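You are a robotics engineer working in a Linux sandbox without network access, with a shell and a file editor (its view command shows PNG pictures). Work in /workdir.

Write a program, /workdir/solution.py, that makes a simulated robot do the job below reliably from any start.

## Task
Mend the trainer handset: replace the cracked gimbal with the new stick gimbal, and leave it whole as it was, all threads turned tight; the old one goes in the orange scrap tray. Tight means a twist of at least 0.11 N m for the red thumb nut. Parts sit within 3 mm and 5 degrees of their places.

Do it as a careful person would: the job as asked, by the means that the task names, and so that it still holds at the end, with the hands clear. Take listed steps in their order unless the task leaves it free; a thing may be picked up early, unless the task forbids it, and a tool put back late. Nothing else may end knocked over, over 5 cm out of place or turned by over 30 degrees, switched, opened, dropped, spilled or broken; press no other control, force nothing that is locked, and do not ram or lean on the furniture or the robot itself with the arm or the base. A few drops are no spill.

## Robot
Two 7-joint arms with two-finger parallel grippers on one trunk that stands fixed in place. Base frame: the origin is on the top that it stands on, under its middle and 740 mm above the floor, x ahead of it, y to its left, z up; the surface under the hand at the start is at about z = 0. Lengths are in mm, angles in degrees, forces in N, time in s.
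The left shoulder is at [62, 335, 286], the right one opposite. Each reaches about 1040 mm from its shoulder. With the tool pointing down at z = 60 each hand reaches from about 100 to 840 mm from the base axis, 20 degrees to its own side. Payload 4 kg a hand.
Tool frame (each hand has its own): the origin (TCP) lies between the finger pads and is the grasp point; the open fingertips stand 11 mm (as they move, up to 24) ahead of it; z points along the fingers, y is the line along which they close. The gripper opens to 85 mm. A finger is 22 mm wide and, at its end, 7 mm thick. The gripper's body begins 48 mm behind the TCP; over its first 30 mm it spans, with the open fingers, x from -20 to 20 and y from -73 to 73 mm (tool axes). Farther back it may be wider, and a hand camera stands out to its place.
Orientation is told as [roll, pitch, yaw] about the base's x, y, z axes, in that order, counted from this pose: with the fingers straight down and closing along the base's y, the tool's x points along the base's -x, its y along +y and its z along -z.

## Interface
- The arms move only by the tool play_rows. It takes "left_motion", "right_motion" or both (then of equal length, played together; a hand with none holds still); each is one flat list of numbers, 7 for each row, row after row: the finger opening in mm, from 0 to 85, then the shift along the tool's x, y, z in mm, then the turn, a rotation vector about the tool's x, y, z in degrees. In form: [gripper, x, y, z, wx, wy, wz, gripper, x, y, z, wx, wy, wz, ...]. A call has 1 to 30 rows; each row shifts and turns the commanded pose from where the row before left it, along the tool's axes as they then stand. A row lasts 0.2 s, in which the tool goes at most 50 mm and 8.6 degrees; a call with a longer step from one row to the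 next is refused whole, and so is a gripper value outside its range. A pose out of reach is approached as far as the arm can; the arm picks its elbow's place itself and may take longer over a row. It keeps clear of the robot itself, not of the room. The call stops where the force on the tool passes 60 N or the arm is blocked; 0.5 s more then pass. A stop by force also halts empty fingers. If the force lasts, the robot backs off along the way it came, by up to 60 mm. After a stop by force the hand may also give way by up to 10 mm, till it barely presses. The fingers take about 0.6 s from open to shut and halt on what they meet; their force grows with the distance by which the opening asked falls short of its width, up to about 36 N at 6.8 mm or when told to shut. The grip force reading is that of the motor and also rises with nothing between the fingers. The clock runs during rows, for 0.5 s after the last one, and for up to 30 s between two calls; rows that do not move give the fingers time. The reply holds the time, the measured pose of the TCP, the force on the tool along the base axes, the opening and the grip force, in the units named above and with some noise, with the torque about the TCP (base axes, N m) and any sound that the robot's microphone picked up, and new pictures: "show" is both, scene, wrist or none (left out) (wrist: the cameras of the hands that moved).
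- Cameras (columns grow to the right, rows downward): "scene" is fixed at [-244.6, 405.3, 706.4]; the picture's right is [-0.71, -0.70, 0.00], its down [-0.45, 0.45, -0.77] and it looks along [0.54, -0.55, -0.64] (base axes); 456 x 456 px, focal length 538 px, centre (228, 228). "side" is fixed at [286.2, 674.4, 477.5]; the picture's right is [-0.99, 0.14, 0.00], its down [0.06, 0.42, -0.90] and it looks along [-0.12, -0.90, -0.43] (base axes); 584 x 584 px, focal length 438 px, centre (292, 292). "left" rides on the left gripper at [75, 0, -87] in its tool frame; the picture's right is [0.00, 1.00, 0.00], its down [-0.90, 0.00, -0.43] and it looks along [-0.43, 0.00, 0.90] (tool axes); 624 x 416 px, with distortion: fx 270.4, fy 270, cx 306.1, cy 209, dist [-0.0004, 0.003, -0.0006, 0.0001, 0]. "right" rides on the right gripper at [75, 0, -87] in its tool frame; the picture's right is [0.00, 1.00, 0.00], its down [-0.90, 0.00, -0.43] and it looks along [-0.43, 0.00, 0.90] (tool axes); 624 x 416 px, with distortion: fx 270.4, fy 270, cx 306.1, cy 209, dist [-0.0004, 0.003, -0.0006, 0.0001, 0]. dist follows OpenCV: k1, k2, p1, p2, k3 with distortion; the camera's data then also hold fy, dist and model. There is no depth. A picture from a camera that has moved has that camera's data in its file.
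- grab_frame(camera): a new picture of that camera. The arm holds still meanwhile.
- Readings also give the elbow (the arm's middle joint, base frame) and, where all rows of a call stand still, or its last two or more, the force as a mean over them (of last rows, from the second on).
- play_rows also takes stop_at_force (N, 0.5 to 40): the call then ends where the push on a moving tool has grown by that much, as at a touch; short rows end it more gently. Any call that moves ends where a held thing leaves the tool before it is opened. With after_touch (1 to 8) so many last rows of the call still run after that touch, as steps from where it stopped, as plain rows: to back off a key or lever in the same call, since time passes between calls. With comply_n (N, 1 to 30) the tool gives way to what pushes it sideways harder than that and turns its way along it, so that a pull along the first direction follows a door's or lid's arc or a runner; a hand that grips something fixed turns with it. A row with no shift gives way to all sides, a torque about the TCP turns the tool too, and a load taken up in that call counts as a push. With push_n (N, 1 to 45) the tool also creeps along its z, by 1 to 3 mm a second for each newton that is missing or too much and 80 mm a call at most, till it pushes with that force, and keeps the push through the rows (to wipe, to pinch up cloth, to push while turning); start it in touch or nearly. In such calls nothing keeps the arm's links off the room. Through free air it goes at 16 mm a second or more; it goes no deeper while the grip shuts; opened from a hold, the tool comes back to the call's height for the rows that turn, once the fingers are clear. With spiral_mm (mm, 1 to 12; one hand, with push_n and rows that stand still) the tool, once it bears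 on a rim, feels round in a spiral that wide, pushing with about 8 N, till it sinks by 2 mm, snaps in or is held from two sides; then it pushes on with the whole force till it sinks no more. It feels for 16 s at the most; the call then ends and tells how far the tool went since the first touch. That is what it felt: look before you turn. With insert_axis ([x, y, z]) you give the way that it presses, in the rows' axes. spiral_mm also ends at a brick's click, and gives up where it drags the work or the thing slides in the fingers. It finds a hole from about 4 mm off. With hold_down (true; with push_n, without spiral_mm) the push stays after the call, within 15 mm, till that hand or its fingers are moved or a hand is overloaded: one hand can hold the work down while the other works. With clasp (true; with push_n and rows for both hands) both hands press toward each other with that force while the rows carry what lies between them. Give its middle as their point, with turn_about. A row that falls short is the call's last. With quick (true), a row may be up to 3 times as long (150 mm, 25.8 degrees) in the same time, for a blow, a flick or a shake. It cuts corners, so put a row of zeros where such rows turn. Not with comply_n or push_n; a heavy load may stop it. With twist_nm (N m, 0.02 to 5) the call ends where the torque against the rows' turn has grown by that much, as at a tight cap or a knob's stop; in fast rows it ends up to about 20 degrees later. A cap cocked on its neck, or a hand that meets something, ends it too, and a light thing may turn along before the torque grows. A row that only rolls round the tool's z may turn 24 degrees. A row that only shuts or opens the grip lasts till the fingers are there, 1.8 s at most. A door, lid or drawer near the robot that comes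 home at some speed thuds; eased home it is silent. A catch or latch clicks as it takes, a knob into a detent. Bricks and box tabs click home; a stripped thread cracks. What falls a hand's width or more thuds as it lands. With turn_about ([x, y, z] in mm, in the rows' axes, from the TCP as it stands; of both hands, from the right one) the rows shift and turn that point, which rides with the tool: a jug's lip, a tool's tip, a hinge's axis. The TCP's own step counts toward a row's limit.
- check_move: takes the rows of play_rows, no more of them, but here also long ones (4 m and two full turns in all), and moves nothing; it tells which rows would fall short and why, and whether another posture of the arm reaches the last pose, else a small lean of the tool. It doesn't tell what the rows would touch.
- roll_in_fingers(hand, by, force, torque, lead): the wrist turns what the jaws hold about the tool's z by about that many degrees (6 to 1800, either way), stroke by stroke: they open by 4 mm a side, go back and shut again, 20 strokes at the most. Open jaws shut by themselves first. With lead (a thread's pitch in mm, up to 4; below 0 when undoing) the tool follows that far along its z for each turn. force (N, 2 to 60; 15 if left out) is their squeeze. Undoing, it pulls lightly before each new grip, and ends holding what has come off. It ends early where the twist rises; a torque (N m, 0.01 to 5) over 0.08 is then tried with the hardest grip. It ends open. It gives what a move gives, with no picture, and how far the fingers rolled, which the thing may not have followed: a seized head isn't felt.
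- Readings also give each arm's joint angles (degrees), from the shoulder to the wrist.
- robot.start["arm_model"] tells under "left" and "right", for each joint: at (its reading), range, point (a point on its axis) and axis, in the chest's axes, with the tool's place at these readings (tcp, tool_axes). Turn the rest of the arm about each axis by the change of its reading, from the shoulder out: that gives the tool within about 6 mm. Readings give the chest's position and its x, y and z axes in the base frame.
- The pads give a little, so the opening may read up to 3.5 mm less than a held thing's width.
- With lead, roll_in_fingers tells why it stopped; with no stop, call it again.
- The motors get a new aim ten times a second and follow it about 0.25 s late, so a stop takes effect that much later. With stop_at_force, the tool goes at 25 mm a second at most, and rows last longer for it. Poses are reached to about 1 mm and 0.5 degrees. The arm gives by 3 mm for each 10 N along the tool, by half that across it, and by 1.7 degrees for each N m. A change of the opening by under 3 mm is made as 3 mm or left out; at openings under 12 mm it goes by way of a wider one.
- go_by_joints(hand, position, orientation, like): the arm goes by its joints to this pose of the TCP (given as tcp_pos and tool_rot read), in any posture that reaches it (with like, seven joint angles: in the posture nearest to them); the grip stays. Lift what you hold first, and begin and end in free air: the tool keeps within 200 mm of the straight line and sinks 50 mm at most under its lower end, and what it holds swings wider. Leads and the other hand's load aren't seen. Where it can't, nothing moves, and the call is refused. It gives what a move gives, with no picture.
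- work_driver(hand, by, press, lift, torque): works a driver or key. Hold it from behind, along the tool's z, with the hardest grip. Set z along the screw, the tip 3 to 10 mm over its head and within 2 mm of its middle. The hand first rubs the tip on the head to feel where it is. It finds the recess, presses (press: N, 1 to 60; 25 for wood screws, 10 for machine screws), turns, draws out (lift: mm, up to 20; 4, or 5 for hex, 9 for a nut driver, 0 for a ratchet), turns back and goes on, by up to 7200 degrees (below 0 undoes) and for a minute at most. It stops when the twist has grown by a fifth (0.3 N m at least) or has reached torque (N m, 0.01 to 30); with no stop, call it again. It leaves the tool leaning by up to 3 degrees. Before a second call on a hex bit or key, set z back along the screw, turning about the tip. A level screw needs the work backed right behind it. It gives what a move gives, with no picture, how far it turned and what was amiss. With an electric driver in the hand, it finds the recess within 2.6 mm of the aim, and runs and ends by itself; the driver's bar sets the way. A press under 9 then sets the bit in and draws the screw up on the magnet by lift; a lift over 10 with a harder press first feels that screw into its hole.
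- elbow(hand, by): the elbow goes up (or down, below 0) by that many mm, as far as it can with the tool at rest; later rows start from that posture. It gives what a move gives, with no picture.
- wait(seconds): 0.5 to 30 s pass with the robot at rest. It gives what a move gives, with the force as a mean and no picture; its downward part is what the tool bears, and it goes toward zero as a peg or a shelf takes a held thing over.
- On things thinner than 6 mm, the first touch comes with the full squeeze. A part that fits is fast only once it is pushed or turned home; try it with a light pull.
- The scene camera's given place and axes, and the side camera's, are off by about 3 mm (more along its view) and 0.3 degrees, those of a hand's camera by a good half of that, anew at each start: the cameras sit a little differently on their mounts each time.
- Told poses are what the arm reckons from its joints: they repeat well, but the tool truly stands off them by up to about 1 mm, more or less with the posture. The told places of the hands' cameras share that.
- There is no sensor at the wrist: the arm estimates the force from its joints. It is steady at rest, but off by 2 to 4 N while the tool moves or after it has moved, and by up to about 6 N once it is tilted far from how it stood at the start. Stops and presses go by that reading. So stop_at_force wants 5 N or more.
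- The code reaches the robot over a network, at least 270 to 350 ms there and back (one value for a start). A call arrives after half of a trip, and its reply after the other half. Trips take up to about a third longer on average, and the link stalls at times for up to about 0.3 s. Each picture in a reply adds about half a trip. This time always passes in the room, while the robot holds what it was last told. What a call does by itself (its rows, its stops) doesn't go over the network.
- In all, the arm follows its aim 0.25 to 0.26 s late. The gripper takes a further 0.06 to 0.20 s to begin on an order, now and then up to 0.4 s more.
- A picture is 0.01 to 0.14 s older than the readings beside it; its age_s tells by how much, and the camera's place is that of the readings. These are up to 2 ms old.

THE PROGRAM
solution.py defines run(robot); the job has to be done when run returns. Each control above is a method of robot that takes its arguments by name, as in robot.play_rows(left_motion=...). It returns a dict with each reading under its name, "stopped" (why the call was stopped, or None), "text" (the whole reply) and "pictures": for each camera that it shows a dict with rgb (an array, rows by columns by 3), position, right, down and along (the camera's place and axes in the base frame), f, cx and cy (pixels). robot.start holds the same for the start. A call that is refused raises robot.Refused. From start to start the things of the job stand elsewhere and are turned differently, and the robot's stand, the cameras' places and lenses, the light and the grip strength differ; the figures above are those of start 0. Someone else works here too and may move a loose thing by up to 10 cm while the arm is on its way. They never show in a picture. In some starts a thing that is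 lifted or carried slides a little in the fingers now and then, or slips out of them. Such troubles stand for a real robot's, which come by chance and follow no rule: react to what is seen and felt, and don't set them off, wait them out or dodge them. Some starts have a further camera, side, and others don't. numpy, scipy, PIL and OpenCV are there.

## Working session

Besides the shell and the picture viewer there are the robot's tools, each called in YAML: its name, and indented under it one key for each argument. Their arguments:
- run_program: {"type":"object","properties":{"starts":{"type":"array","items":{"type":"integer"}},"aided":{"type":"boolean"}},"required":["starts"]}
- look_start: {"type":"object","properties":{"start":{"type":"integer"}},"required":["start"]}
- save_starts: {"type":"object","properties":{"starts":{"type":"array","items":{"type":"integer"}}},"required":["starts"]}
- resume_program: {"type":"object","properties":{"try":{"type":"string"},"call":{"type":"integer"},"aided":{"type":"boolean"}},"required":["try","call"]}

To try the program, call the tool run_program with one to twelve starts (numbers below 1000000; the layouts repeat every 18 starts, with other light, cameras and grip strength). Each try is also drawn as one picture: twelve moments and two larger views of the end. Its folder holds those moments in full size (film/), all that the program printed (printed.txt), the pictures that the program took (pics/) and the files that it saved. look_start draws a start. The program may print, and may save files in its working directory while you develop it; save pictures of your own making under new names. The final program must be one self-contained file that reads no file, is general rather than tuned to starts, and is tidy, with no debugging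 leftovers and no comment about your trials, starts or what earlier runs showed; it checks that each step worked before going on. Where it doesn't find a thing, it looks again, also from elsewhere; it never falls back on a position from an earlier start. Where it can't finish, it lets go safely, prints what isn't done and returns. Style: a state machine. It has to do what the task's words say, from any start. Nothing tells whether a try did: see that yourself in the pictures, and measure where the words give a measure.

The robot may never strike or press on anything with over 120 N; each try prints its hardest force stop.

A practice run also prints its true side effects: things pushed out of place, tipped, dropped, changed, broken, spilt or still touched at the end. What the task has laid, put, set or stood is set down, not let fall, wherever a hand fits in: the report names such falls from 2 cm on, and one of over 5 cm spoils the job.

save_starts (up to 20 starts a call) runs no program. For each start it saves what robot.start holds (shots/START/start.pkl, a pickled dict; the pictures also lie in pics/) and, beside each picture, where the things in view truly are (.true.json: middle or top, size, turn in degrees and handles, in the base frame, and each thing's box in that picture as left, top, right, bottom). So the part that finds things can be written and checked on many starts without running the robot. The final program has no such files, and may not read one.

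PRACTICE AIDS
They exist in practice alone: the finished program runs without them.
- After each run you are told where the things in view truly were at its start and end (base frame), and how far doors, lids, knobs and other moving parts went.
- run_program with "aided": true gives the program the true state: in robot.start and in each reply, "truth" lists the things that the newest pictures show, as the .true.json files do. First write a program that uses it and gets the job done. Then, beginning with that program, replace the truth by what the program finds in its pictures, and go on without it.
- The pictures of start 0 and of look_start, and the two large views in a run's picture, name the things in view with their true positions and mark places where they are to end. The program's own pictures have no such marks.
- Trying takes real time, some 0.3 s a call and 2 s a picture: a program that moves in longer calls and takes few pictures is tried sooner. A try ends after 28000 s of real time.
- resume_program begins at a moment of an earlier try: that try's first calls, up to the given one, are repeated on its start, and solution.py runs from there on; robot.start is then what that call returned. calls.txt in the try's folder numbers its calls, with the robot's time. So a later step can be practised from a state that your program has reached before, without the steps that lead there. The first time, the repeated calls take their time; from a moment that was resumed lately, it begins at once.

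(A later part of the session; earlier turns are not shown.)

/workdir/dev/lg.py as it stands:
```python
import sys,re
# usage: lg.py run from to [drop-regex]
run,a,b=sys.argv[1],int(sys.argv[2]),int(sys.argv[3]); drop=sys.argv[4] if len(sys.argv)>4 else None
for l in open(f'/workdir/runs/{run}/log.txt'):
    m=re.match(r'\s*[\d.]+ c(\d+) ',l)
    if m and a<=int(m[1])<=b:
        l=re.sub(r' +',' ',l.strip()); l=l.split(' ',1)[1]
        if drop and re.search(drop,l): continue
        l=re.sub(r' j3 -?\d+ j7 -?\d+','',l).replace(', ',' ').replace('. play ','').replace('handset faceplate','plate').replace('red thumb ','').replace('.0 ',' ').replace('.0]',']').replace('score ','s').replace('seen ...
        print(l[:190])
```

View /workdir/dev/a.png

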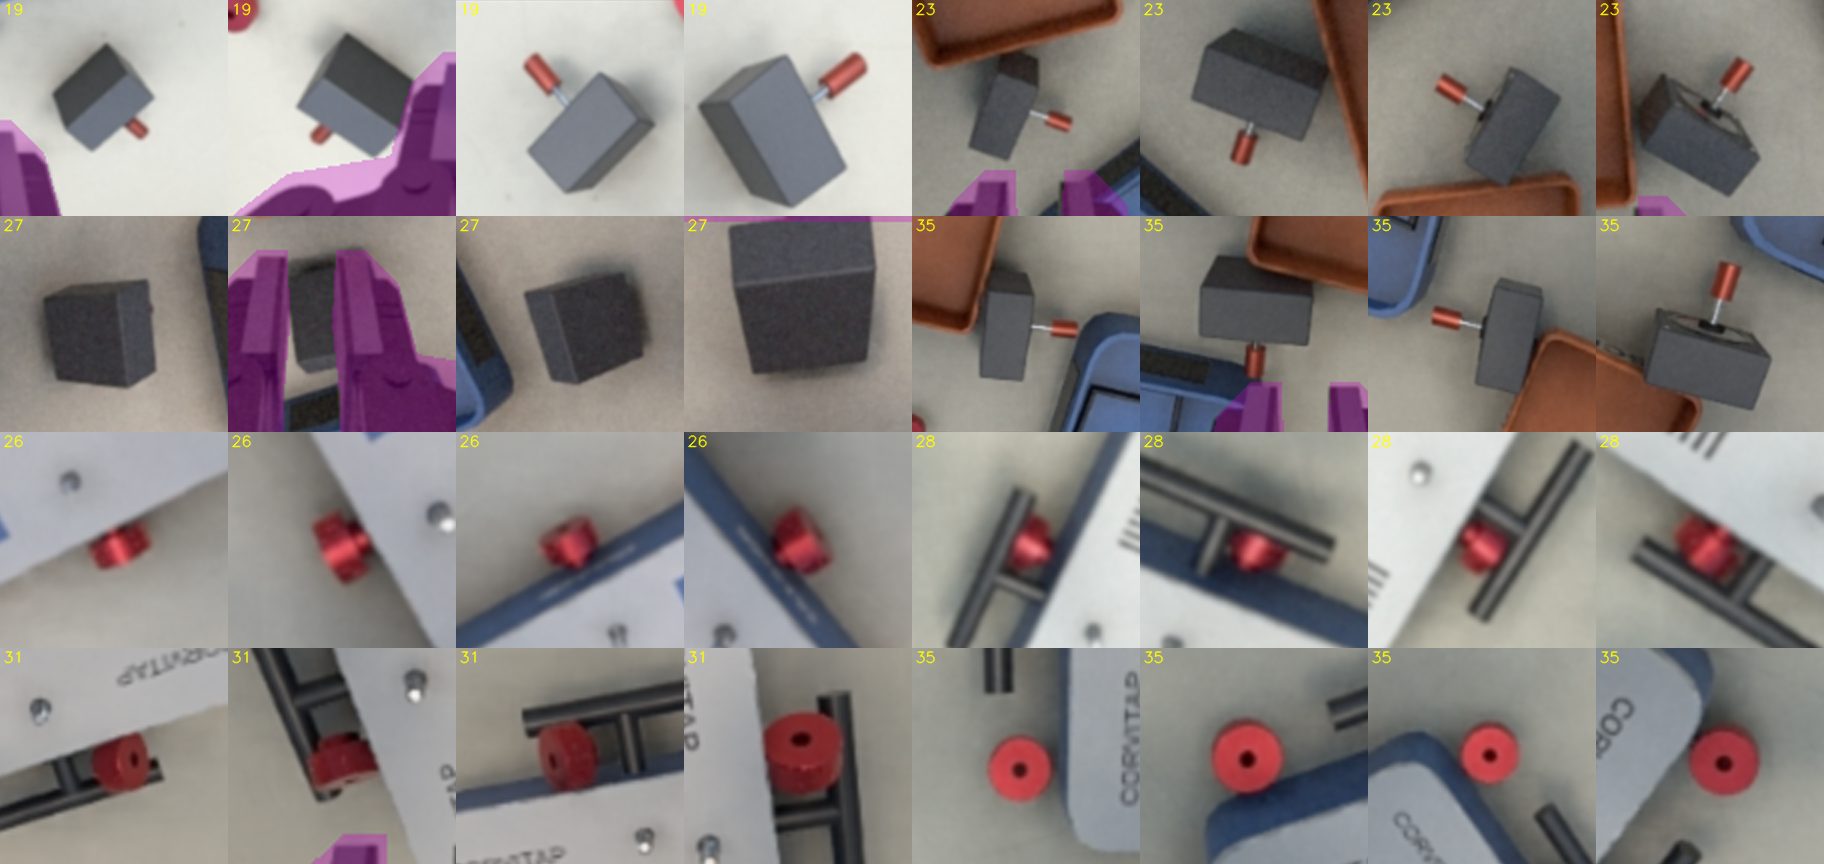

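```bash
cd /workdir && python dev/lg.py 021_start20 884 1034 'travel|go_b|look|!!|recover|approach|pick_up|fit|=====|spot thumb|set_down' | grep -v "^c[0-9]* [lr] [0-9]* \[[-0-9. ]*\] \[[-0-9. ]*\] F \[[-0-9. ]*\] M [-0-9.]* w [0-9.]*$" | grep -v "^c[0-9]* [lr] [0-9]* \[12\].*w [0-9.]*$" | cut -c1-150 | head -70; echo; python dev/lg.py 021_start30 504 560 'travel|go_b|look|recover|approach|pick_up|fit|=====|set_down' | grep -v "^c[0-9]* [lr] " | cut -c1-170 | head -24
```

```text
c884 DROP thumb nut at <-0 51 68 y35.7>
c888 retrieve thumb nut
c888 find_fallen thumb nut
c890 TRUE nut [219 222 10] y-52 t90
c896 search <307.3 321 38.6 y164.3 t9.9> 0.82 <302.6 319.2 41.9 y165.1 t17.8> 0.80 <305.6 316.8 40.5 y163.3 t13.7> 0.80 <309.7 321.1 38.8 y165.7 t20.2
c896 find_fallen -> False
c896 seek thumb nut
c901 spot -> True
c901 may_stay thumb nut
c901 may_stay -> False
c901 plan -> (150.76,right,<0 8.4 29.6 y90 t20.0>,<340 115 -0 y152.6>)
c908 spot -> False
c908 retrieve thumb nut
c908 find_fallen thumb nut
c920 search <306.9 319.1 45.8 y164.4 t2.6> 0.76 <306.8 325 50.9 y165.6 t26.4> 0.75 <311.5 321.2 47.2 y165 t21.1> 0.69 <301.6 316.7 46.1 y166.2 t24.6> 
c920 find_fallen -> False
c920 seek thumb nut
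c922 spot -> False
c924 spot -> True
c924 may_stay thumb nut
c924 may_stay -> False
c924 plan -> (150.84,right,<0 8.4 29.6 y90 t20.0>,<340 115 -0 y152.6>)
c931 spot -> False
c931 retrieve thumb nut
c931 find_fallen thumb nut
c943 search <306.5 318.9 45.9 y164.4 t0.7> 0.74 <312.1 319.5 47.3 y165.5 t23.0> 0.73 <308.8 313 49.1 y165.1 t31.5> 0.61 <299.6 320.6 47.9 y164.4 t31.3
c943 find_fallen -> False
c943 seek thumb nut
c945 spot -> False
c947 spot -> True
c947 may_stay thumb nut
c947 may_stay -> False
c947 plan -> (150.76,right,<0 8.4 29.6 y90 t20.0>,<340 115 -0 y152.6>)
c954 spot -> False
c954 retrieve thumb nut
c954 find_fallen thumb nut
c966 search <306.4 319.2 45.9 y164.4 t1.9> 0.73 <306.4 326.1 51.3 y166.9 t32.4> 0.67 <301.2 316.6 46.2 y166 t25.9> 0.66 <312 321.6 47.7 y165.9 t23.8> 
c966 find_fallen -> True
c966 may_stay thumb nut
c966 may_stay -> False
c966 plan -> (91.42,left,<-0 -8.4 29.6 y90 t20.0>,<340 460 -0 y-167.3>)
c976 retrieve thumb nut
c976 find_fallen thumb nut
c978 TRUE blue handset body [252 278 27] y130 t0
c978 TRUE stick gimbal [293 251 40] y130 t0
c978 TRUE stick gimbal [233 323 40] y-50 t0
c978 TRUE plate [263 288 48] y130 t0
c978 TRUE nut [302 320 48] y43 t0
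c978 TRUE nut [217 221 10] y-50 t90
c984 search <302.1 319.3 47.1 y166.9 t0.8> 0.74 <298 320 48.3 y167.1 t22.3> 0.74 <308.3 322.4 47.8 y169.1 t26.2> 0.72 <299 314.2 48 y167.3 t28.2> 0.60
c984 find_fallen -> False
c984 seek thumb nut
c986 spot -> False
c988 spot -> True
c988 may_stay thumb nut
c988 may_stay -> False
c988 plan -> (104.10,left,<-4.2 7.3 29.6 y-60 t20.0>,<340 460 -0 y-173.5>)
c991 spot -> False
c991 retrieve thumb nut
c991 find_fallen thumb nut
c999 search <302.3 320.8 46.5 y166.9 t3.5> 0.75 <308.2 320.6 47.5 y168.1 t22.7> 0.71 <302.6 326.6 51.2 y168.7 t28.0> 0.66 <295.4 321.4 48.8 y167.1 t32
c999 find_fallen -> True
c999 may_stay thumb nut
c999 may_stay -> False
c999 plan -> (86.22,left,<-0 -8.4 29.6 y90 t20.0>,<340 460 -0 y-165.6>)
c1009 retrieve thumb nut
c1009 find_fallen thumb nut
c1011 TRUE blue handset body [251 278 27] y130 t0
c1011 TRUE stick gimbal [291 252 40] y130 t0
c1011 TRUE stick gimbal [231 323 40] y-50 t0

c504 DROP new gimbal at <-48.5 73.8 77.6 y17.2>
c505 !! dropped new gim
c505 !! dropped new gim
c508 retrieve new gimbal
c508 find_fallen new gimbal
c510 TRUE stick gimbal [517 179 20] y158 t129
c510 TRUE plate [536 282 10] y-72 t0
c510 TRUE nut [548 184 7] y177 t180
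c516 search <284.9 194.2 13.7 y-88.4> 0.97 <289.6 193.2 13.5 y-88.5 t11.2> 0.76 <285.8 190.7 13.3 y-88.2 t8.5> 0.76 <282.6 197.8 14.4 y-87.2 t10.3> 0.76
c516 find_fallen -> False
c516 seek new gimbal
c518 spot new gimbal (.)
c518 spot -> False
c520 spot new gimbal (.)
c520 spot -> False
c522 spot new gimbal (.)
c522 spot -> False
c524 spot new gimbal (.)
c524 spot -> False
c528 spot new gimbal (.)
c528 spot -> False
c533 spot new gimbal (.)
c533 spot -> False
c536 spot new gimbal (.)
```

```bash
cd /workdir && ls && wc -l src/* && cat src/00_head* src/10_vision*
```

```text
dev
old
pics
runs
shots
solution.py
src
src_v020
start0
   24 src/00_head.py
  349 src/10_vision.py
  198 src/20_parts.py
  217 src/30_arm.py
  264 src/40_plan.py
  317 src/50_worker.py
  384 src/60_job.py
 1753 total
"""Mend the trainer handset: swap its cracked gimbal for the new one.

The job is a state machine (class Job). Every part is found by fitting its
edges to the hand cameras' pictures, is looked at again just before it is
gripped, and is measured in the fingers before it is fitted.
"""

import collections
import enum
import functools
import itertools
import math

import cv2
import numpy as np
from scipy.ndimage import maximum_filter1d
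from scipy.optimize import least_squares
from scipy.spatial.transform import Rotation


class Setback(Exception):
    """A step did not come off; it may be tried again."""


# ---------------------------------------------------------------- geometry

TOOL_DOWN = np.diag([-1.0, 1.0, -1.0])
UP = np.array([0.0, 0.0, 1.0])


def wrap(angle, period=360.0):
    return (angle + period / 2) % period - period / 2


def rotation(vector):
    """Matrix of a rotation vector given in degrees."""
    return Rotation.from_rotvec(vector, degrees=True).as_matrix()


def about_z(angle):
    return rotation([0.0, 0.0, angle])


def turn_of(matrix):
    return Rotation.from_matrix(matrix).as_rotvec(degrees=True)


def heading(vector):
    return math.degrees(math.atan2(vector[1], vector[0]))


def flat(vector):
    return math.hypot(vector[0], vector[1])


class Pose:
    """A rigid frame: position p and axes R."""

    def __init__(self, p, R):
        self.p, self.R = np.array(p, float), np.array(R, float)

    @staticmethod
    def level(x, y, z, yaw):
        return Pose([x, y, z], about_z(yaw))

    def __matmul__(self, other):
        return Pose(self.p + self.R @ other.p, self.R @ other.R)

    def inverse(self):
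        return Pose(-self.R.T @ self.p, self.R.T)

    def at(self, points):
        return np.asarray(points, float) @ self.R.T + self.p

    def shifted(self, shift):
        return Pose(self.p + shift, self.R)

    def at_height(self, z):
        return Pose([self.p[0], self.p[1], z], self.R)

    def turned(self, angle):
        """The same place, turned about the vertical."""
        return Pose(self.p, about_z(angle) @ self.R)

    def nudged(self, change):
        """Shifted and turned along its own axes."""
        return self @ Pose(change[:3], rotation(change[3:]))

    @property
    def yaw(self):
        return heading([self.R[0, 0] + self.R[1, 1], self.R[1, 0] - self.R[0, 1]])

    @property
    def tilt(self):
        return math.degrees(math.acos(min(1.0, abs(self.R[2, 2]))))


HERE = Pose.level(0, 0, 0, 0)


# ---------------------------------------------------------------- pictures

RED, GREEN, BLUE, GREY, REDNESS = range(5)

# Half of the gripper's own outline in a hand camera (tangents), by opening.
GRIPPER_OUTLINE = {
    0: [(0, .06), (.05, .06), (.11, .12), (.13, .26), (.32, .29), (1.2, .95), (0, .95), (0, .3), (0, .2)],
    48: [(.185, .085), (.245, .085), (.31, .14), (.39, .26), (.60, .30), (1.2, .80), (.19, .95), (.215, .45), (.165, .22)],
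    85: [(.335, .13), (.42, .13), (.52, .21), (.65, .35), (.89, .40), (1.2, .68), (.27, .95), (.44, .50), (.32, .27)],
}
PALM_OUTLINE = [(0, .60), (.25, .60), (.40, .75), (.40, .95), (0, .95)]


class View:
    """A picture with its camera, and which of its pixels show the room."""

    def __init__(self, picture, opening, mount=None):
        """The mount is how the camera truly sits, once that is known."""
        rgb = cv2.GaussianBlur(np.asarray(picture["rgb"], np.float32), (0, 0), 0.6)
        self.image = np.dstack([rgb, rgb.mean(axis=2)])
        axes = np.array([picture["right"], picture["down"], picture["along"]], float).T
        self.told = Pose(picture["position"], axes)
        self.camera = self.told if mount is None else self.told.nudged(mount)
        self.slack = 1.7 if mount is None else 1.1    # mm by which an edge may seem out of place
        self.doubt = 3.0 if mount is None else 0.0    # mm by which the camera may sit nearer or farther
        self.focal = np.array([picture["f"], picture.get("fy", picture["f"])], float)
        self.centre = np.array([picture["cx"], picture["cy"]], float)
        self.dist = np.array(picture.get("dist", np.zeros(5)), float)
        self.clear = np.zeros(rgb.shape[:2], np.uint8)
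        self.clear[3:-3, 3:-3] = 1
        self.hide_gripper(opening)

    def hide_gripper(self, opening):
        table = np.array(list(GRIPPER_OUTLINE.values()))
        finger = np.apply_along_axis(lambda v: np.interp(opening, list(GRIPPER_OUTLINE), v), 0, table)
        for outline in (finger, np.array(PALM_OUTLINE)):
            for side in (-1, 1):
                corners = outline * [side, 1] * self.focal + self.centre
                cv2.fillPoly(self.clear, [np.round(corners).astype(np.int32)], 0)

    def hide(self, body, *windows):
        """Leave out what lies behind a convex body, but for its windows; each is a set of points."""
        shown = np.ones_like(self.clear)
        for points in (body, *windows):
            corners = cv2.convexHull(np.round(self.project(points)).astype(np.int32))
            cv2.fillPoly(shown, [corners], int(points is not body))
        self.clear &= cv2.erode(shown, np.ones((3, 3)))

    def project(self, points, camera=None):
        camera = camera or self.camera
        local = (np.asarray(points, float) - camera.p) @ camera.R
        depth = np.maximum(local[..., 2], 1.0)
        x, y = local[..., 0] / depth, local[..., 1] / depth
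        r2 = x * x + y * y
        k1, k2, p1, p2, k3 = self.dist
        gain = 1 + r2 * (k1 + r2 * (k2 + r2 * k3))
        u = x * gain + 2 * p1 * x * y + p2 * (r2 + 2 * x * x)
        v = y * gain + p1 * (r2 + 2 * y * y) + 2 * p2 * x * y
        pixels = np.stack([u, v], axis=-1) * self.focal + self.centre
        pixels[(local[..., 2] < 20) | (r2 > 4)] = -9999
        return pixels

    def sample(self, pixels):
        """Colours at these pixels, and whether each is in clear view."""
        grid = np.asarray(pixels, np.float32).reshape(len(pixels), -1, 2)
        colours = cv2.remap(self.image, grid, None, cv2.INTER_LINEAR)
        seen = cv2.remap(self.clear, grid, None, cv2.INTER_NEAREST) > 0
        colours = np.dstack([colours, np.maximum(100 + colours[..., RED] - 1.1 * colours[..., GREEN], 0)])
        return colours.reshape(pixels.shape[:-1] + (5,)), seen.reshape(pixels.shape[:-1])

    def from_above(self, xs, ys, z):
        """The picture as a map of the level z: rows follow x, columns y."""
        x, y = np.meshgrid(xs, ys, indexing="ij")
        return self.sample(self.project(np.stack([x, y, np.full(x.shape, z)], axis=-1)))


# ---------------------------------------------------------------- shapes

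ALWAYS, FAR, NEAR = 0, -1, 1


def circle(x, y, radius, count):
    angles = (np.arange(count) + 0.5) * 2 * np.pi / count
    outward = np.stack([np.cos(angles), np.sin(angles)], axis=1)
    return np.array([x, y]) + radius * outward, outward


def sides(corners, inset, count):
    """Points along a counter-clockwise polygon, away from its corners."""
    points, outward = [], []
    corners = np.array(corners, float)
    for a, b in zip(corners, np.roll(corners, -1, axis=0)):
        length = np.linalg.norm(b - a)
        along = (b - a) / length
        points += [a + along * s for s in np.linspace(inset, length - inset, count)]
        outward += [[along[1], -along[0]]] * count
    return np.array(points), np.array(outward)


def box(x, y, half_x, half_y, inset, count):
    return sides([(x - half_x, y - half_y), (x + half_x, y - half_y),
                  (x + half_x, y + half_y), (x - half_x, y + half_y)], inset, count)


def edge(outline, z, channel, dark_inside=True, when=ALWAYS):
    """Rows of [point, outward direction, colour channel, contrast sign, visibility].

    A solid's top edge stands out on its FAR side, its foot on its NEAR side.
    """
    points, outward = outline
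    rest = np.tile([0, channel, 1 if dark_inside else -1, when], (len(points), 1))
    return np.column_stack([points, np.full(len(points), z), outward, rest])


class Shape:
    """The edges by which a part is known, in the part's own frame."""

    def __init__(self, period, *edges):
        rows = np.vstack(edges)
        self.period = period
        self.points, self.outward = rows[:, :3], rows[:, 3:6]
        self.channel, self.sign, self.when = rows[:, 6].astype(int), rows[:, 7], rows[:, 8]
        self.radius = np.hypot(rows[:, 0], rows[:, 1]).max()

    def yaws(self, near, within=180.0):
        """The turns about the vertical that a search has to try."""
        half = min(within, self.period / 2)
        return near + np.arange(-half, half + 1, 4.0 if self.radius > 40 else 10.0)


Match = collections.namedtuple("Match", "view points pixels normals found")
Fit = collections.namedtuple("Fit", "pose score seen")


def match_edges(view, shape, pose, reach):
    """Look for each visible edge point within reach pixels across the edge."""
    points, outward = pose.at(shape.points), shape.outward @ pose.R.T
    sight = view.camera.p - points
    facing = np.digitize(np.sum(sight * outward, axis=1) / np.linalg.norm(sight, axis=1), [0.02, 0.12]) - 1
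    pixels = view.project(points)
    tangent = view.project(points + np.cross(pose.R[:, 2], outward)) - pixels
    normals = np.stack([tangent[:, 1], -tangent[:, 0]], axis=1)
    normals /= np.linalg.norm(normals, axis=1, keepdims=True) + 1e-9
    normals *= np.sign(np.sum(normals * (view.project(points + outward) - pixels), axis=1))[:, None]
    steps = np.arange(-reach - 1.5, reach + 1.6, 0.5)
    colours, seen = view.sample(pixels[:, None] + steps[None, :, None] * normals[:, None])
    index = np.arange(len(points))
    values = colours[index, :, shape.channel]
    slope = (values[:, 4:] - values[:, :-4]) * shape.sign[:, None]
    slope *= seen[:, 4:] & seen[:, :-4]
    contrast = slope / (values[:, 4:] + values[:, :-4] + 30)
    inner, offsets = slope[:, 1:-1], steps[3:-3]
    peak = (inner >= slope[:, :-2]) & (inner > slope[:, 2:]) & (inner > 4) & (contrast[:, 1:-1] > 0.035)
    merit = peak * np.sqrt(np.abs(contrast[:, 1:-1])) * np.exp(-0.5 * (offsets / reach) ** 2)
    best = merit.argmax(axis=1)
    a, b, c = (slope[index, best + k] for k in range(3))
    offset = offsets[best] + 0.25 * (a - c) / np.minimum(a - 2 * b + c, -1e-6)
    middle = len(steps) // 2
    visible = seen[:, middle - 3:middle + 4].all(axis=1) & ((shape.when == ALWAYS) | (shape.when == facing))
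    found = merit[index, best] > 0
    pixels = pixels + (offset * found)[:, None] * normals
    return Match(view, shape.points[visible], pixels[visible], normals[visible], found[visible])


def edge_errors(match, pose, camera=None):
    if not match.found.any():
        return np.zeros(0)
    gaps = match.view.project(pose.at(match.points), camera) - match.pixels
    return np.sum(gaps * match.normals, axis=1)[match.found]


def solve(errors, start, spread, scale):
    """Robust least squares, each unknown held to zero by its spread."""
    x = np.array(start, float)
    free = np.flatnonzero(spread)
    for _ in range(3):
        now = errors(x)
        slopes = np.array([(errors(x + 0.01 * np.eye(len(x))[i]) - now) / 0.01 for i in free])
        weighted = slopes / (1 + (now / scale) ** 2) ** 2
        prior = 1 / np.asarray(spread, float)[free] ** 2
        x[free] -= np.linalg.solve(weighted @ slopes.T + np.diag(prior), weighted @ now + prior * x[free])
    return x


ON_TABLE = (6, 6, 0, 0, 0, 6)
IN_SPACE = (5, 5, 5, 8, 8, 8)
IN_HAND = (5, 5, 5, 8, 8, 0)


def fit(views, shape, guess, spread=ON_TABLE, reaches=(7, 4, 2.5, 2)):
    """The pose near the guess at which the shape's edges lie on the pictures' edges.

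    The score is the share of the edges in view that are found; seen is the share that is in view.
    """
    def seeming(x):
        return guess.nudged(x[:6]).shifted(x[6] * views[0].camera.R[:, 2])

    change, spread = np.zeros(7), np.array([*spread[:5], spread[5] * (shape.period > 0), views[0].doubt])
    for reach in reaches:
        matches = [match_edges(view, shape, seeming(change), reach) for view in views]
        change = solve(lambda x: np.concatenate([edge_errors(m, seeming(x)) for m in matches]),
                       change, spread, reach / 2)
    pose, hits, visible = seeming(change), 0, 0
    for view in views:
        scale = view.focal[0] / np.linalg.norm(view.camera.p - pose.p)
        tolerance = np.clip(view.slack * scale, 1.0, 1.45 * view.slack)
        match = match_edges(view, shape, pose, 2 if tolerance < 1.7 else 3)
        hits += np.sum(np.abs(edge_errors(match, pose)) < tolerance)
        visible += len(match.points)
    in_all = len(views) * np.sum(np.where(shape.when == ALWAYS, 1, 0.5))
    return Fit(guess.nudged(change[:6]), hits / max(visible, 20), visible / in_all)


def edge_strengths(view, xs, ys, z, channel, bins):
    """For each edge direction, how well each cell of the level z shows such an edge."""
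    colours, seen = view.from_above(xs, ys, z)
    values = np.ascontiguousarray(colours[..., channel])
    scale = cv2.erode(seen.astype(np.uint8), np.ones((3, 3))) / (cv2.blur(values, (3, 3)) + 20)
    along_x, along_y = (cv2.Sobel(values, -1, *order) * scale / 8 for order in ((0, 1), (1, 0)))
    size = np.hypot(along_x, along_y) + 1e-6
    strengths = []
    for angle in np.arange(bins) * 2 * np.pi / bins:
        agreement = (along_x * math.cos(angle) + along_y * math.sin(angle)) / size
        strength = np.maximum(agreement, 0) ** 8 * size ** 2 / (size ** 2 + 0.02 ** 2)
        strengths.append(cv2.GaussianBlur(strength.astype(np.float32), (0, 0), 0.8))
    return np.array(strengths)


def search(views, shape, centre, within, attitudes, spread=ON_TABLE, count=5, cell=2.5, bins=16):
    """Fits of a shape near a centre, best first; the attitudes are the heights and turns to try."""
    chosen = np.random.default_rng(0).permutation(len(shape.points))[:90]
    cells = np.round([attitude.at(shape.points[chosen]) / cell for attitude in attitudes]).astype(int)
    pad, size = np.abs(cells[..., :2]).max(), int(2 * within / cell)
    xs, ys = (middle - within + cell * np.arange(-pad, size + pad) for middle in centre[:2])

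    @functools.lru_cache(None)
    def layer(level, channel):
        return sum(edge_strengths(view, xs, ys, level * cell, channel, bins) for view in views)

    best, best_index = np.zeros((size, size), np.float32), np.zeros((size, size), int)
    for index, attitude in enumerate(attitudes):
        brighter = (shape.outward * shape.sign[:, None])[chosen] @ attitude.R.T
        directions = np.round(np.arctan2(brighter[:, 1], brighter[:, 0]) * bins / (2 * np.pi)).astype(int) % bins
        total = np.zeros_like(best)
        for (i, j, level), channel, direction in zip((cells[index] + [pad, pad, 0]).tolist(),
                                                     shape.channel[chosen].tolist(), directions.tolist()):
            total += layer(level, channel)[direction, i:i + size, j:j + size]
        best_index[total > best] = index
        best = np.maximum(best, total)
    fits = []
    for _ in range(count):
        i, j = np.unravel_index(best.argmax(), best.shape)
        guess = attitudes[best_index[i, j]].shifted([xs[i + pad], ys[j + pad], 0])
        for turn in (0, 180) if shape.period == 360 else (0,):
            found = fit(views, shape, guess.nudged([0, 0, 0, 0, 0, turn]), spread, reaches=(4, 3, 2, 2))
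            fits.append(found._replace(score=found.score * min(1.0, found.seen / 0.4)))
        cv2.circle(best, (int(j), int(i)), int(min(15, shape.radius) / cell), 0, -1)
    return sorted(fits, key=lambda f: -f.score)


def calibrate(views, shape, guess):
    """How a hand camera truly sits on its mount, from views of one part from all round."""
    x = np.zeros(12)
    for reach in (6, 3, 2, 2):
        for view in views:
            view.camera = view.told.nudged(x[6:])
        matches = [match_edges(view, shape, guess.nudged(x[:6]), reach) for view in views]
        x = solve(lambda v: np.concatenate([edge_errors(m, guess.nudged(v[:6]), m.view.told.nudged(v[6:]))
                                            for m in matches]),
                  x, ON_TABLE + (3, 3, 5, 0.3, 0.3, 0.3), reach / 2)
    for view in views:
        view.camera = view.told.nudged(x[6:])
    return x[6:], guess.nudged(x[:6])
```

```bash
cd /workdir && cat src/20_parts*
```

```text
# ---------------------------------------------------------------- the parts
# The handset's frame stands on the table under the faceplate's lug, with x
# toward a gimbal and y toward the aerial. The faceplate shares that frame.
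# A gimbal's or a nut's frame is in the middle of its underside.

POCKET_X, POCKET_Z, POCKET_DEPTH = 47.0, 14.0, 8.0
STUD_Y, STUD_TOP = 51.0, 54.0
PLATE_UNDERSIDE, PLATE_TOP = 38.0, 41.0
THREAD_TOP, PITCH = 45.8, 0.8
THREAD = (THREAD_TOP - PLATE_TOP) / PITCH * 360    # degrees from a nut's seat to the end of its thread
TRAY_FLOOR = 4.0
COMPASS = circle(0, 0, 1, 48)[1]
SHELL = [(-87.6, -69.9), (87.6, -69.9), (83.5, 69.9), (-83.5, 69.9)]


def dial_edges(x, z):
    """A gimbal's white disc and the top of its red stick."""
    return [edge(circle(x, 0, 15.65, 24), z + 24, GREY, False),
            edge(circle(x, 0, 4.9, 12), z + 51.5, REDNESS, False, FAR)]


@functools.lru_cache(None)
def open_body(*filled_sides):
    """The handset without its faceplate, with gimbals on these sides."""
    edges = [SHELL_FOOT, edge(sides(SHELL, 22, 14), PLATE_UNDERSIDE, RED, True, FAR),
             edge(box(0, 0, 14.5, 36.3, 3, 8), 14.5, BLUE)]
    for side in (-1, 1):
        x = side * POCKET_X
        if side in filled_sides:
            edges += dial_edges(x, POCKET_Z)
        else:
            edges += [edge(box(x, 0, 27.3, 27.3, 4, 6), 21.6, BLUE, True, FAR),
                      edge(box(x, 0, 24.5, 24.5, 4, 6), 21.6, BLUE, False, NEAR),
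                      edge(box(x, 0, 24.5, 24.5, 4, 6), POCKET_Z, BLUE, False, FAR)]
    return Shape(180, *edges)


SHELL_FOOT = edge(sides(SHELL, 22, 12), 0, RED, True, NEAR)
PLATE_EDGES = (
    edge(circle(-POCKET_X, 0, 23.3, 32), PLATE_TOP, GREY), edge(circle(POCKET_X, 0, 23.3, 32), PLATE_TOP, GREY),
    edge(box(-48, -52, 21.9, 5.9, 2, 6), PLATE_TOP, RED), edge(box(48, 50, 15, 7.9, 2, 4), PLATE_TOP, GREY),
    edge(box(0, 0, 5.4, 13.3, 3, 4), 58, GREY, True, FAR), edge(box(0, 0, 5.2, 13.5, 3, 4), PLATE_TOP, GREY, True, NEAR))
PLATE = Shape(360, *PLATE_EDGES)
CLOSED_BODY = Shape(360, *PLATE_EDGES, SHELL_FOOT, edge(sides(SHELL, 22, 12), PLATE_UNDERSIDE, RED, False, NEAR))
DIAL_EDGES = (*dial_edges(0, 0), edge(circle(0, 0, 5.6, 12), 24, GREY, True, NEAR))
DIAL = Shape(0, *DIAL_EDGES)
GIMBAL = Shape(90, *DIAL_EDGES, edge(box(0, 0, 23.55, 23.55, 4, 8), 23.2, GREY, True, FAR),
               edge(box(0, 0, 23.55, 23.55, 4, 8), 0, GREY, True, NEAR))
NUT = Shape(0, edge(circle(0, 0, 10.75, 36), 14, REDNESS, False, FAR), edge(circle(0, 0, 2.3, 8), 14, RED),
            edge(circle(0, 0, 10.4, 20), 4, REDNESS, False, NEAR))
TRAY = Shape(180, edge(box(0, 0, 60.1, 55, 12, 20), 28.6, REDNESS, False, FAR),
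             edge(box(0, 0, 58.8, 52.6, 12, 20), 0, REDNESS, False, NEAR))

# Where the fingertips go on a part, the ways the hand may face, and the jaws' openings.
Grasp = collections.namedtuple("Grasp", "z yaws width opening")
BY_LUG = Grasp(44.0, (90, 270), 12.0, 32.0)
BY_SIDES = Grasp(12.0, (0, 90, 180, 270), 48.0, 62.0)
BY_STICK = Grasp(38.0, range(0, 360, 30), 10.0, 32.0)
BY_KNURL = Grasp(2.8, range(0, 360, 30), 22.0, 32.0)


# The ways in which a fallen part may lie tilted, as rotation vectors.
TILTS = [(0, 0)] + [tilt for angle, count in ((12, 6), (24, 12), (36, 16)) for tilt in circle(0, 0, angle, count)[0]]


class Part:
    """A thing on the table, and where it was last seen."""

    shape = grasp = outline = top = None
    underside = 0.0
    holes = ()    # outlines through which the camera sees
    posts = ()    # what stands up from it: x, y, radius and top

    def __init__(self, name):
        self.name = name
        self.hull = np.array([(x, y, z) for x, y in self.outline for z in (self.underside, self.top)])
        self.windows = [np.column_stack([hole, np.full(len(hole), self.top)]) for hole in self.holes]
        self.radius = np.hypot(*np.transpose(self.outline)).max()
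        self.seat = None       # the part that it is fitted to or lies in
        self.place = None      # its pose on that part, else on the table
        self.fallen = False    # it may lie askew, on or against another part
        self.strayed = HERE    # how it has been moved by others

    @property
    def pose(self):
        return self.seat.pose @ self.place if self.seat else self.place

    def put(self, place, seat=None):
        self.seat, self.place = seat, place

    def extent(self, pose=None):
        """How far it reaches toward each point of the compass."""
        return np.max((pose or self.pose).at(self.hull)[:, :2] @ COMPASS.T, axis=0)

    def gap(self, other, pose=None):
        """Its distance from another part, seen from above."""
        return np.max(-self.extent(pose) - np.roll(other.extent(), len(COMPASS) // 2))

    def hold(self, yaw, lean=0.0):
        """The hand's pose, in the part's frame, for a grasp."""
        tips = [0, 0, self.grasp.z + 11 * math.sin(math.radians(abs(lean)))]
        return Pose(tips, about_z(yaw) @ rotation([0, lean, 0])).nudged([0, 0, fingertip(self.grasp.width), 0, 0, 0])

    def holds(self, leans=(0,)):
        return [self.hold(yaw, lean) for yaw in self.grasp.yaws for lean in leans]

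    def usable(self, holds):
        """These holds, or the only ones that there is room for where it is now."""
        return holds

    def on_table(self, x, y, yaw):
        return Pose.level(x, y, -self.underside, yaw)

    def resting_at(self, pose, height):
        """The pose raised or lowered until its lowest point is at this height."""
        return pose.shifted((height - pose.at(self.hull)[:, 2].min()) * UP)

    def stands_on_table(self):
        return np.abs(self.pose.at(self.hull[::2])[:, 2]).max() < 3

    def ways_to_lie(self):
        """The heights and turns at which it may have come to rest after a fall."""
        turns = [rotation([*tilt, 0]) @ about_z(yaw) for tilt in TILTS for yaw in self.shape.yaws(self.pose.yaw, 32)]
        return [self.resting_at(Pose(HERE.p, turn), height) for turn in turns for height in range(0, 70, 5)]


class Plate(Part):
    shape, grasp, outline, underside, top = PLATE, BY_LUG, SHELL, PLATE_UNDERSIDE, PLATE_TOP
    holes = [circle(side * POCKET_X, 0, 22, 16)[0] for side in (-1, 1)]
    posts = [(0, y, 7, 58) for y in (-8, 0, 8)]


class Nut(Part):
    shape, grasp, outline, top = NUT, BY_KNURL, circle(0, 0, 12, 8)[0], 14.0
    posts = [(0, 0, 11, 14)]


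class Tray(Part):
    shape, outline, top = TRAY, box(0, 0, 60, 55, 0, 2)[0], 30.0


class Gimbal(Part):
    """Where it has fallen its dark body may be neither seen nor reached; then the dial and the stick serve."""

    outline, top = box(0, 0, 24, 24, 0, 2)[0], 52.0
    posts = [(0, 0, 5, 52)]

    @property
    def shape(self):
        return DIAL if self.fallen else GIMBAL

    @property
    def grasp(self):
        return BY_STICK if self.fallen else BY_SIDES

    def usable(self, holds):
        return [self.hold(0), self.hold(180)] if self.seat else holds


class Handset(Part):
    """Its looks change with what is fitted to it."""

    grasp, outline, top = BY_LUG, SHELL + [(-38, 97), (38, 97)], STUD_TOP
    posts = [(0, side * STUD_Y, 3, STUD_TOP) for side in (-1, 1)]

    def __init__(self, name, plate, gimbals):
        super().__init__(name)
        self.plate, self.gimbals = plate, gimbals

    @property
    def shape(self):
        if self.plate.seat:
            return CLOSED_BODY
        return open_body(*(np.sign(gimbal.place.p[0]) for gimbal in self.gimbals if gimbal.seat is self))


def pocket(side, yaw=0.0):
    return Pose.level(side * POCKET_X, 0, POCKET_Z, yaw)


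def stud(side):
    return Pose.level(0, side * STUD_Y, PLATE_TOP, 0)


def damage(view, gimbal):
    """How much of a gimbal's white disc is marked by cracks or the red cross."""
    rings = np.array([np.column_stack([circle(0, 0, radius, 72)[0], np.full(72, 24.0)]) for radius in range(8, 14)])
    points = gimbal.at(rings)
    colours, seen = view.sample(view.project(points))
    stick = view.project(gimbal.at([[0, 0, z] for z in range(26, 54, 2)]))
    stick_radius = 7.5 * view.focal[0] / np.linalg.norm(view.camera.p - gimbal.at([0, 0, 52]))
    seen &= np.linalg.norm(view.project(points)[:, :, None] - stick, axis=3).min(axis=2) > stick_radius
    green = colours[..., GREEN]
    beside = np.minimum(np.roll(green, 4, axis=1), np.roll(green, -4, axis=1))
    marked = (green < 0.85 * beside) | (colours[..., REDNESS] > np.median(colours[..., REDNESS]) + 25)
    return np.sum(marked & seen) / max(np.sum(seen), 100)
```

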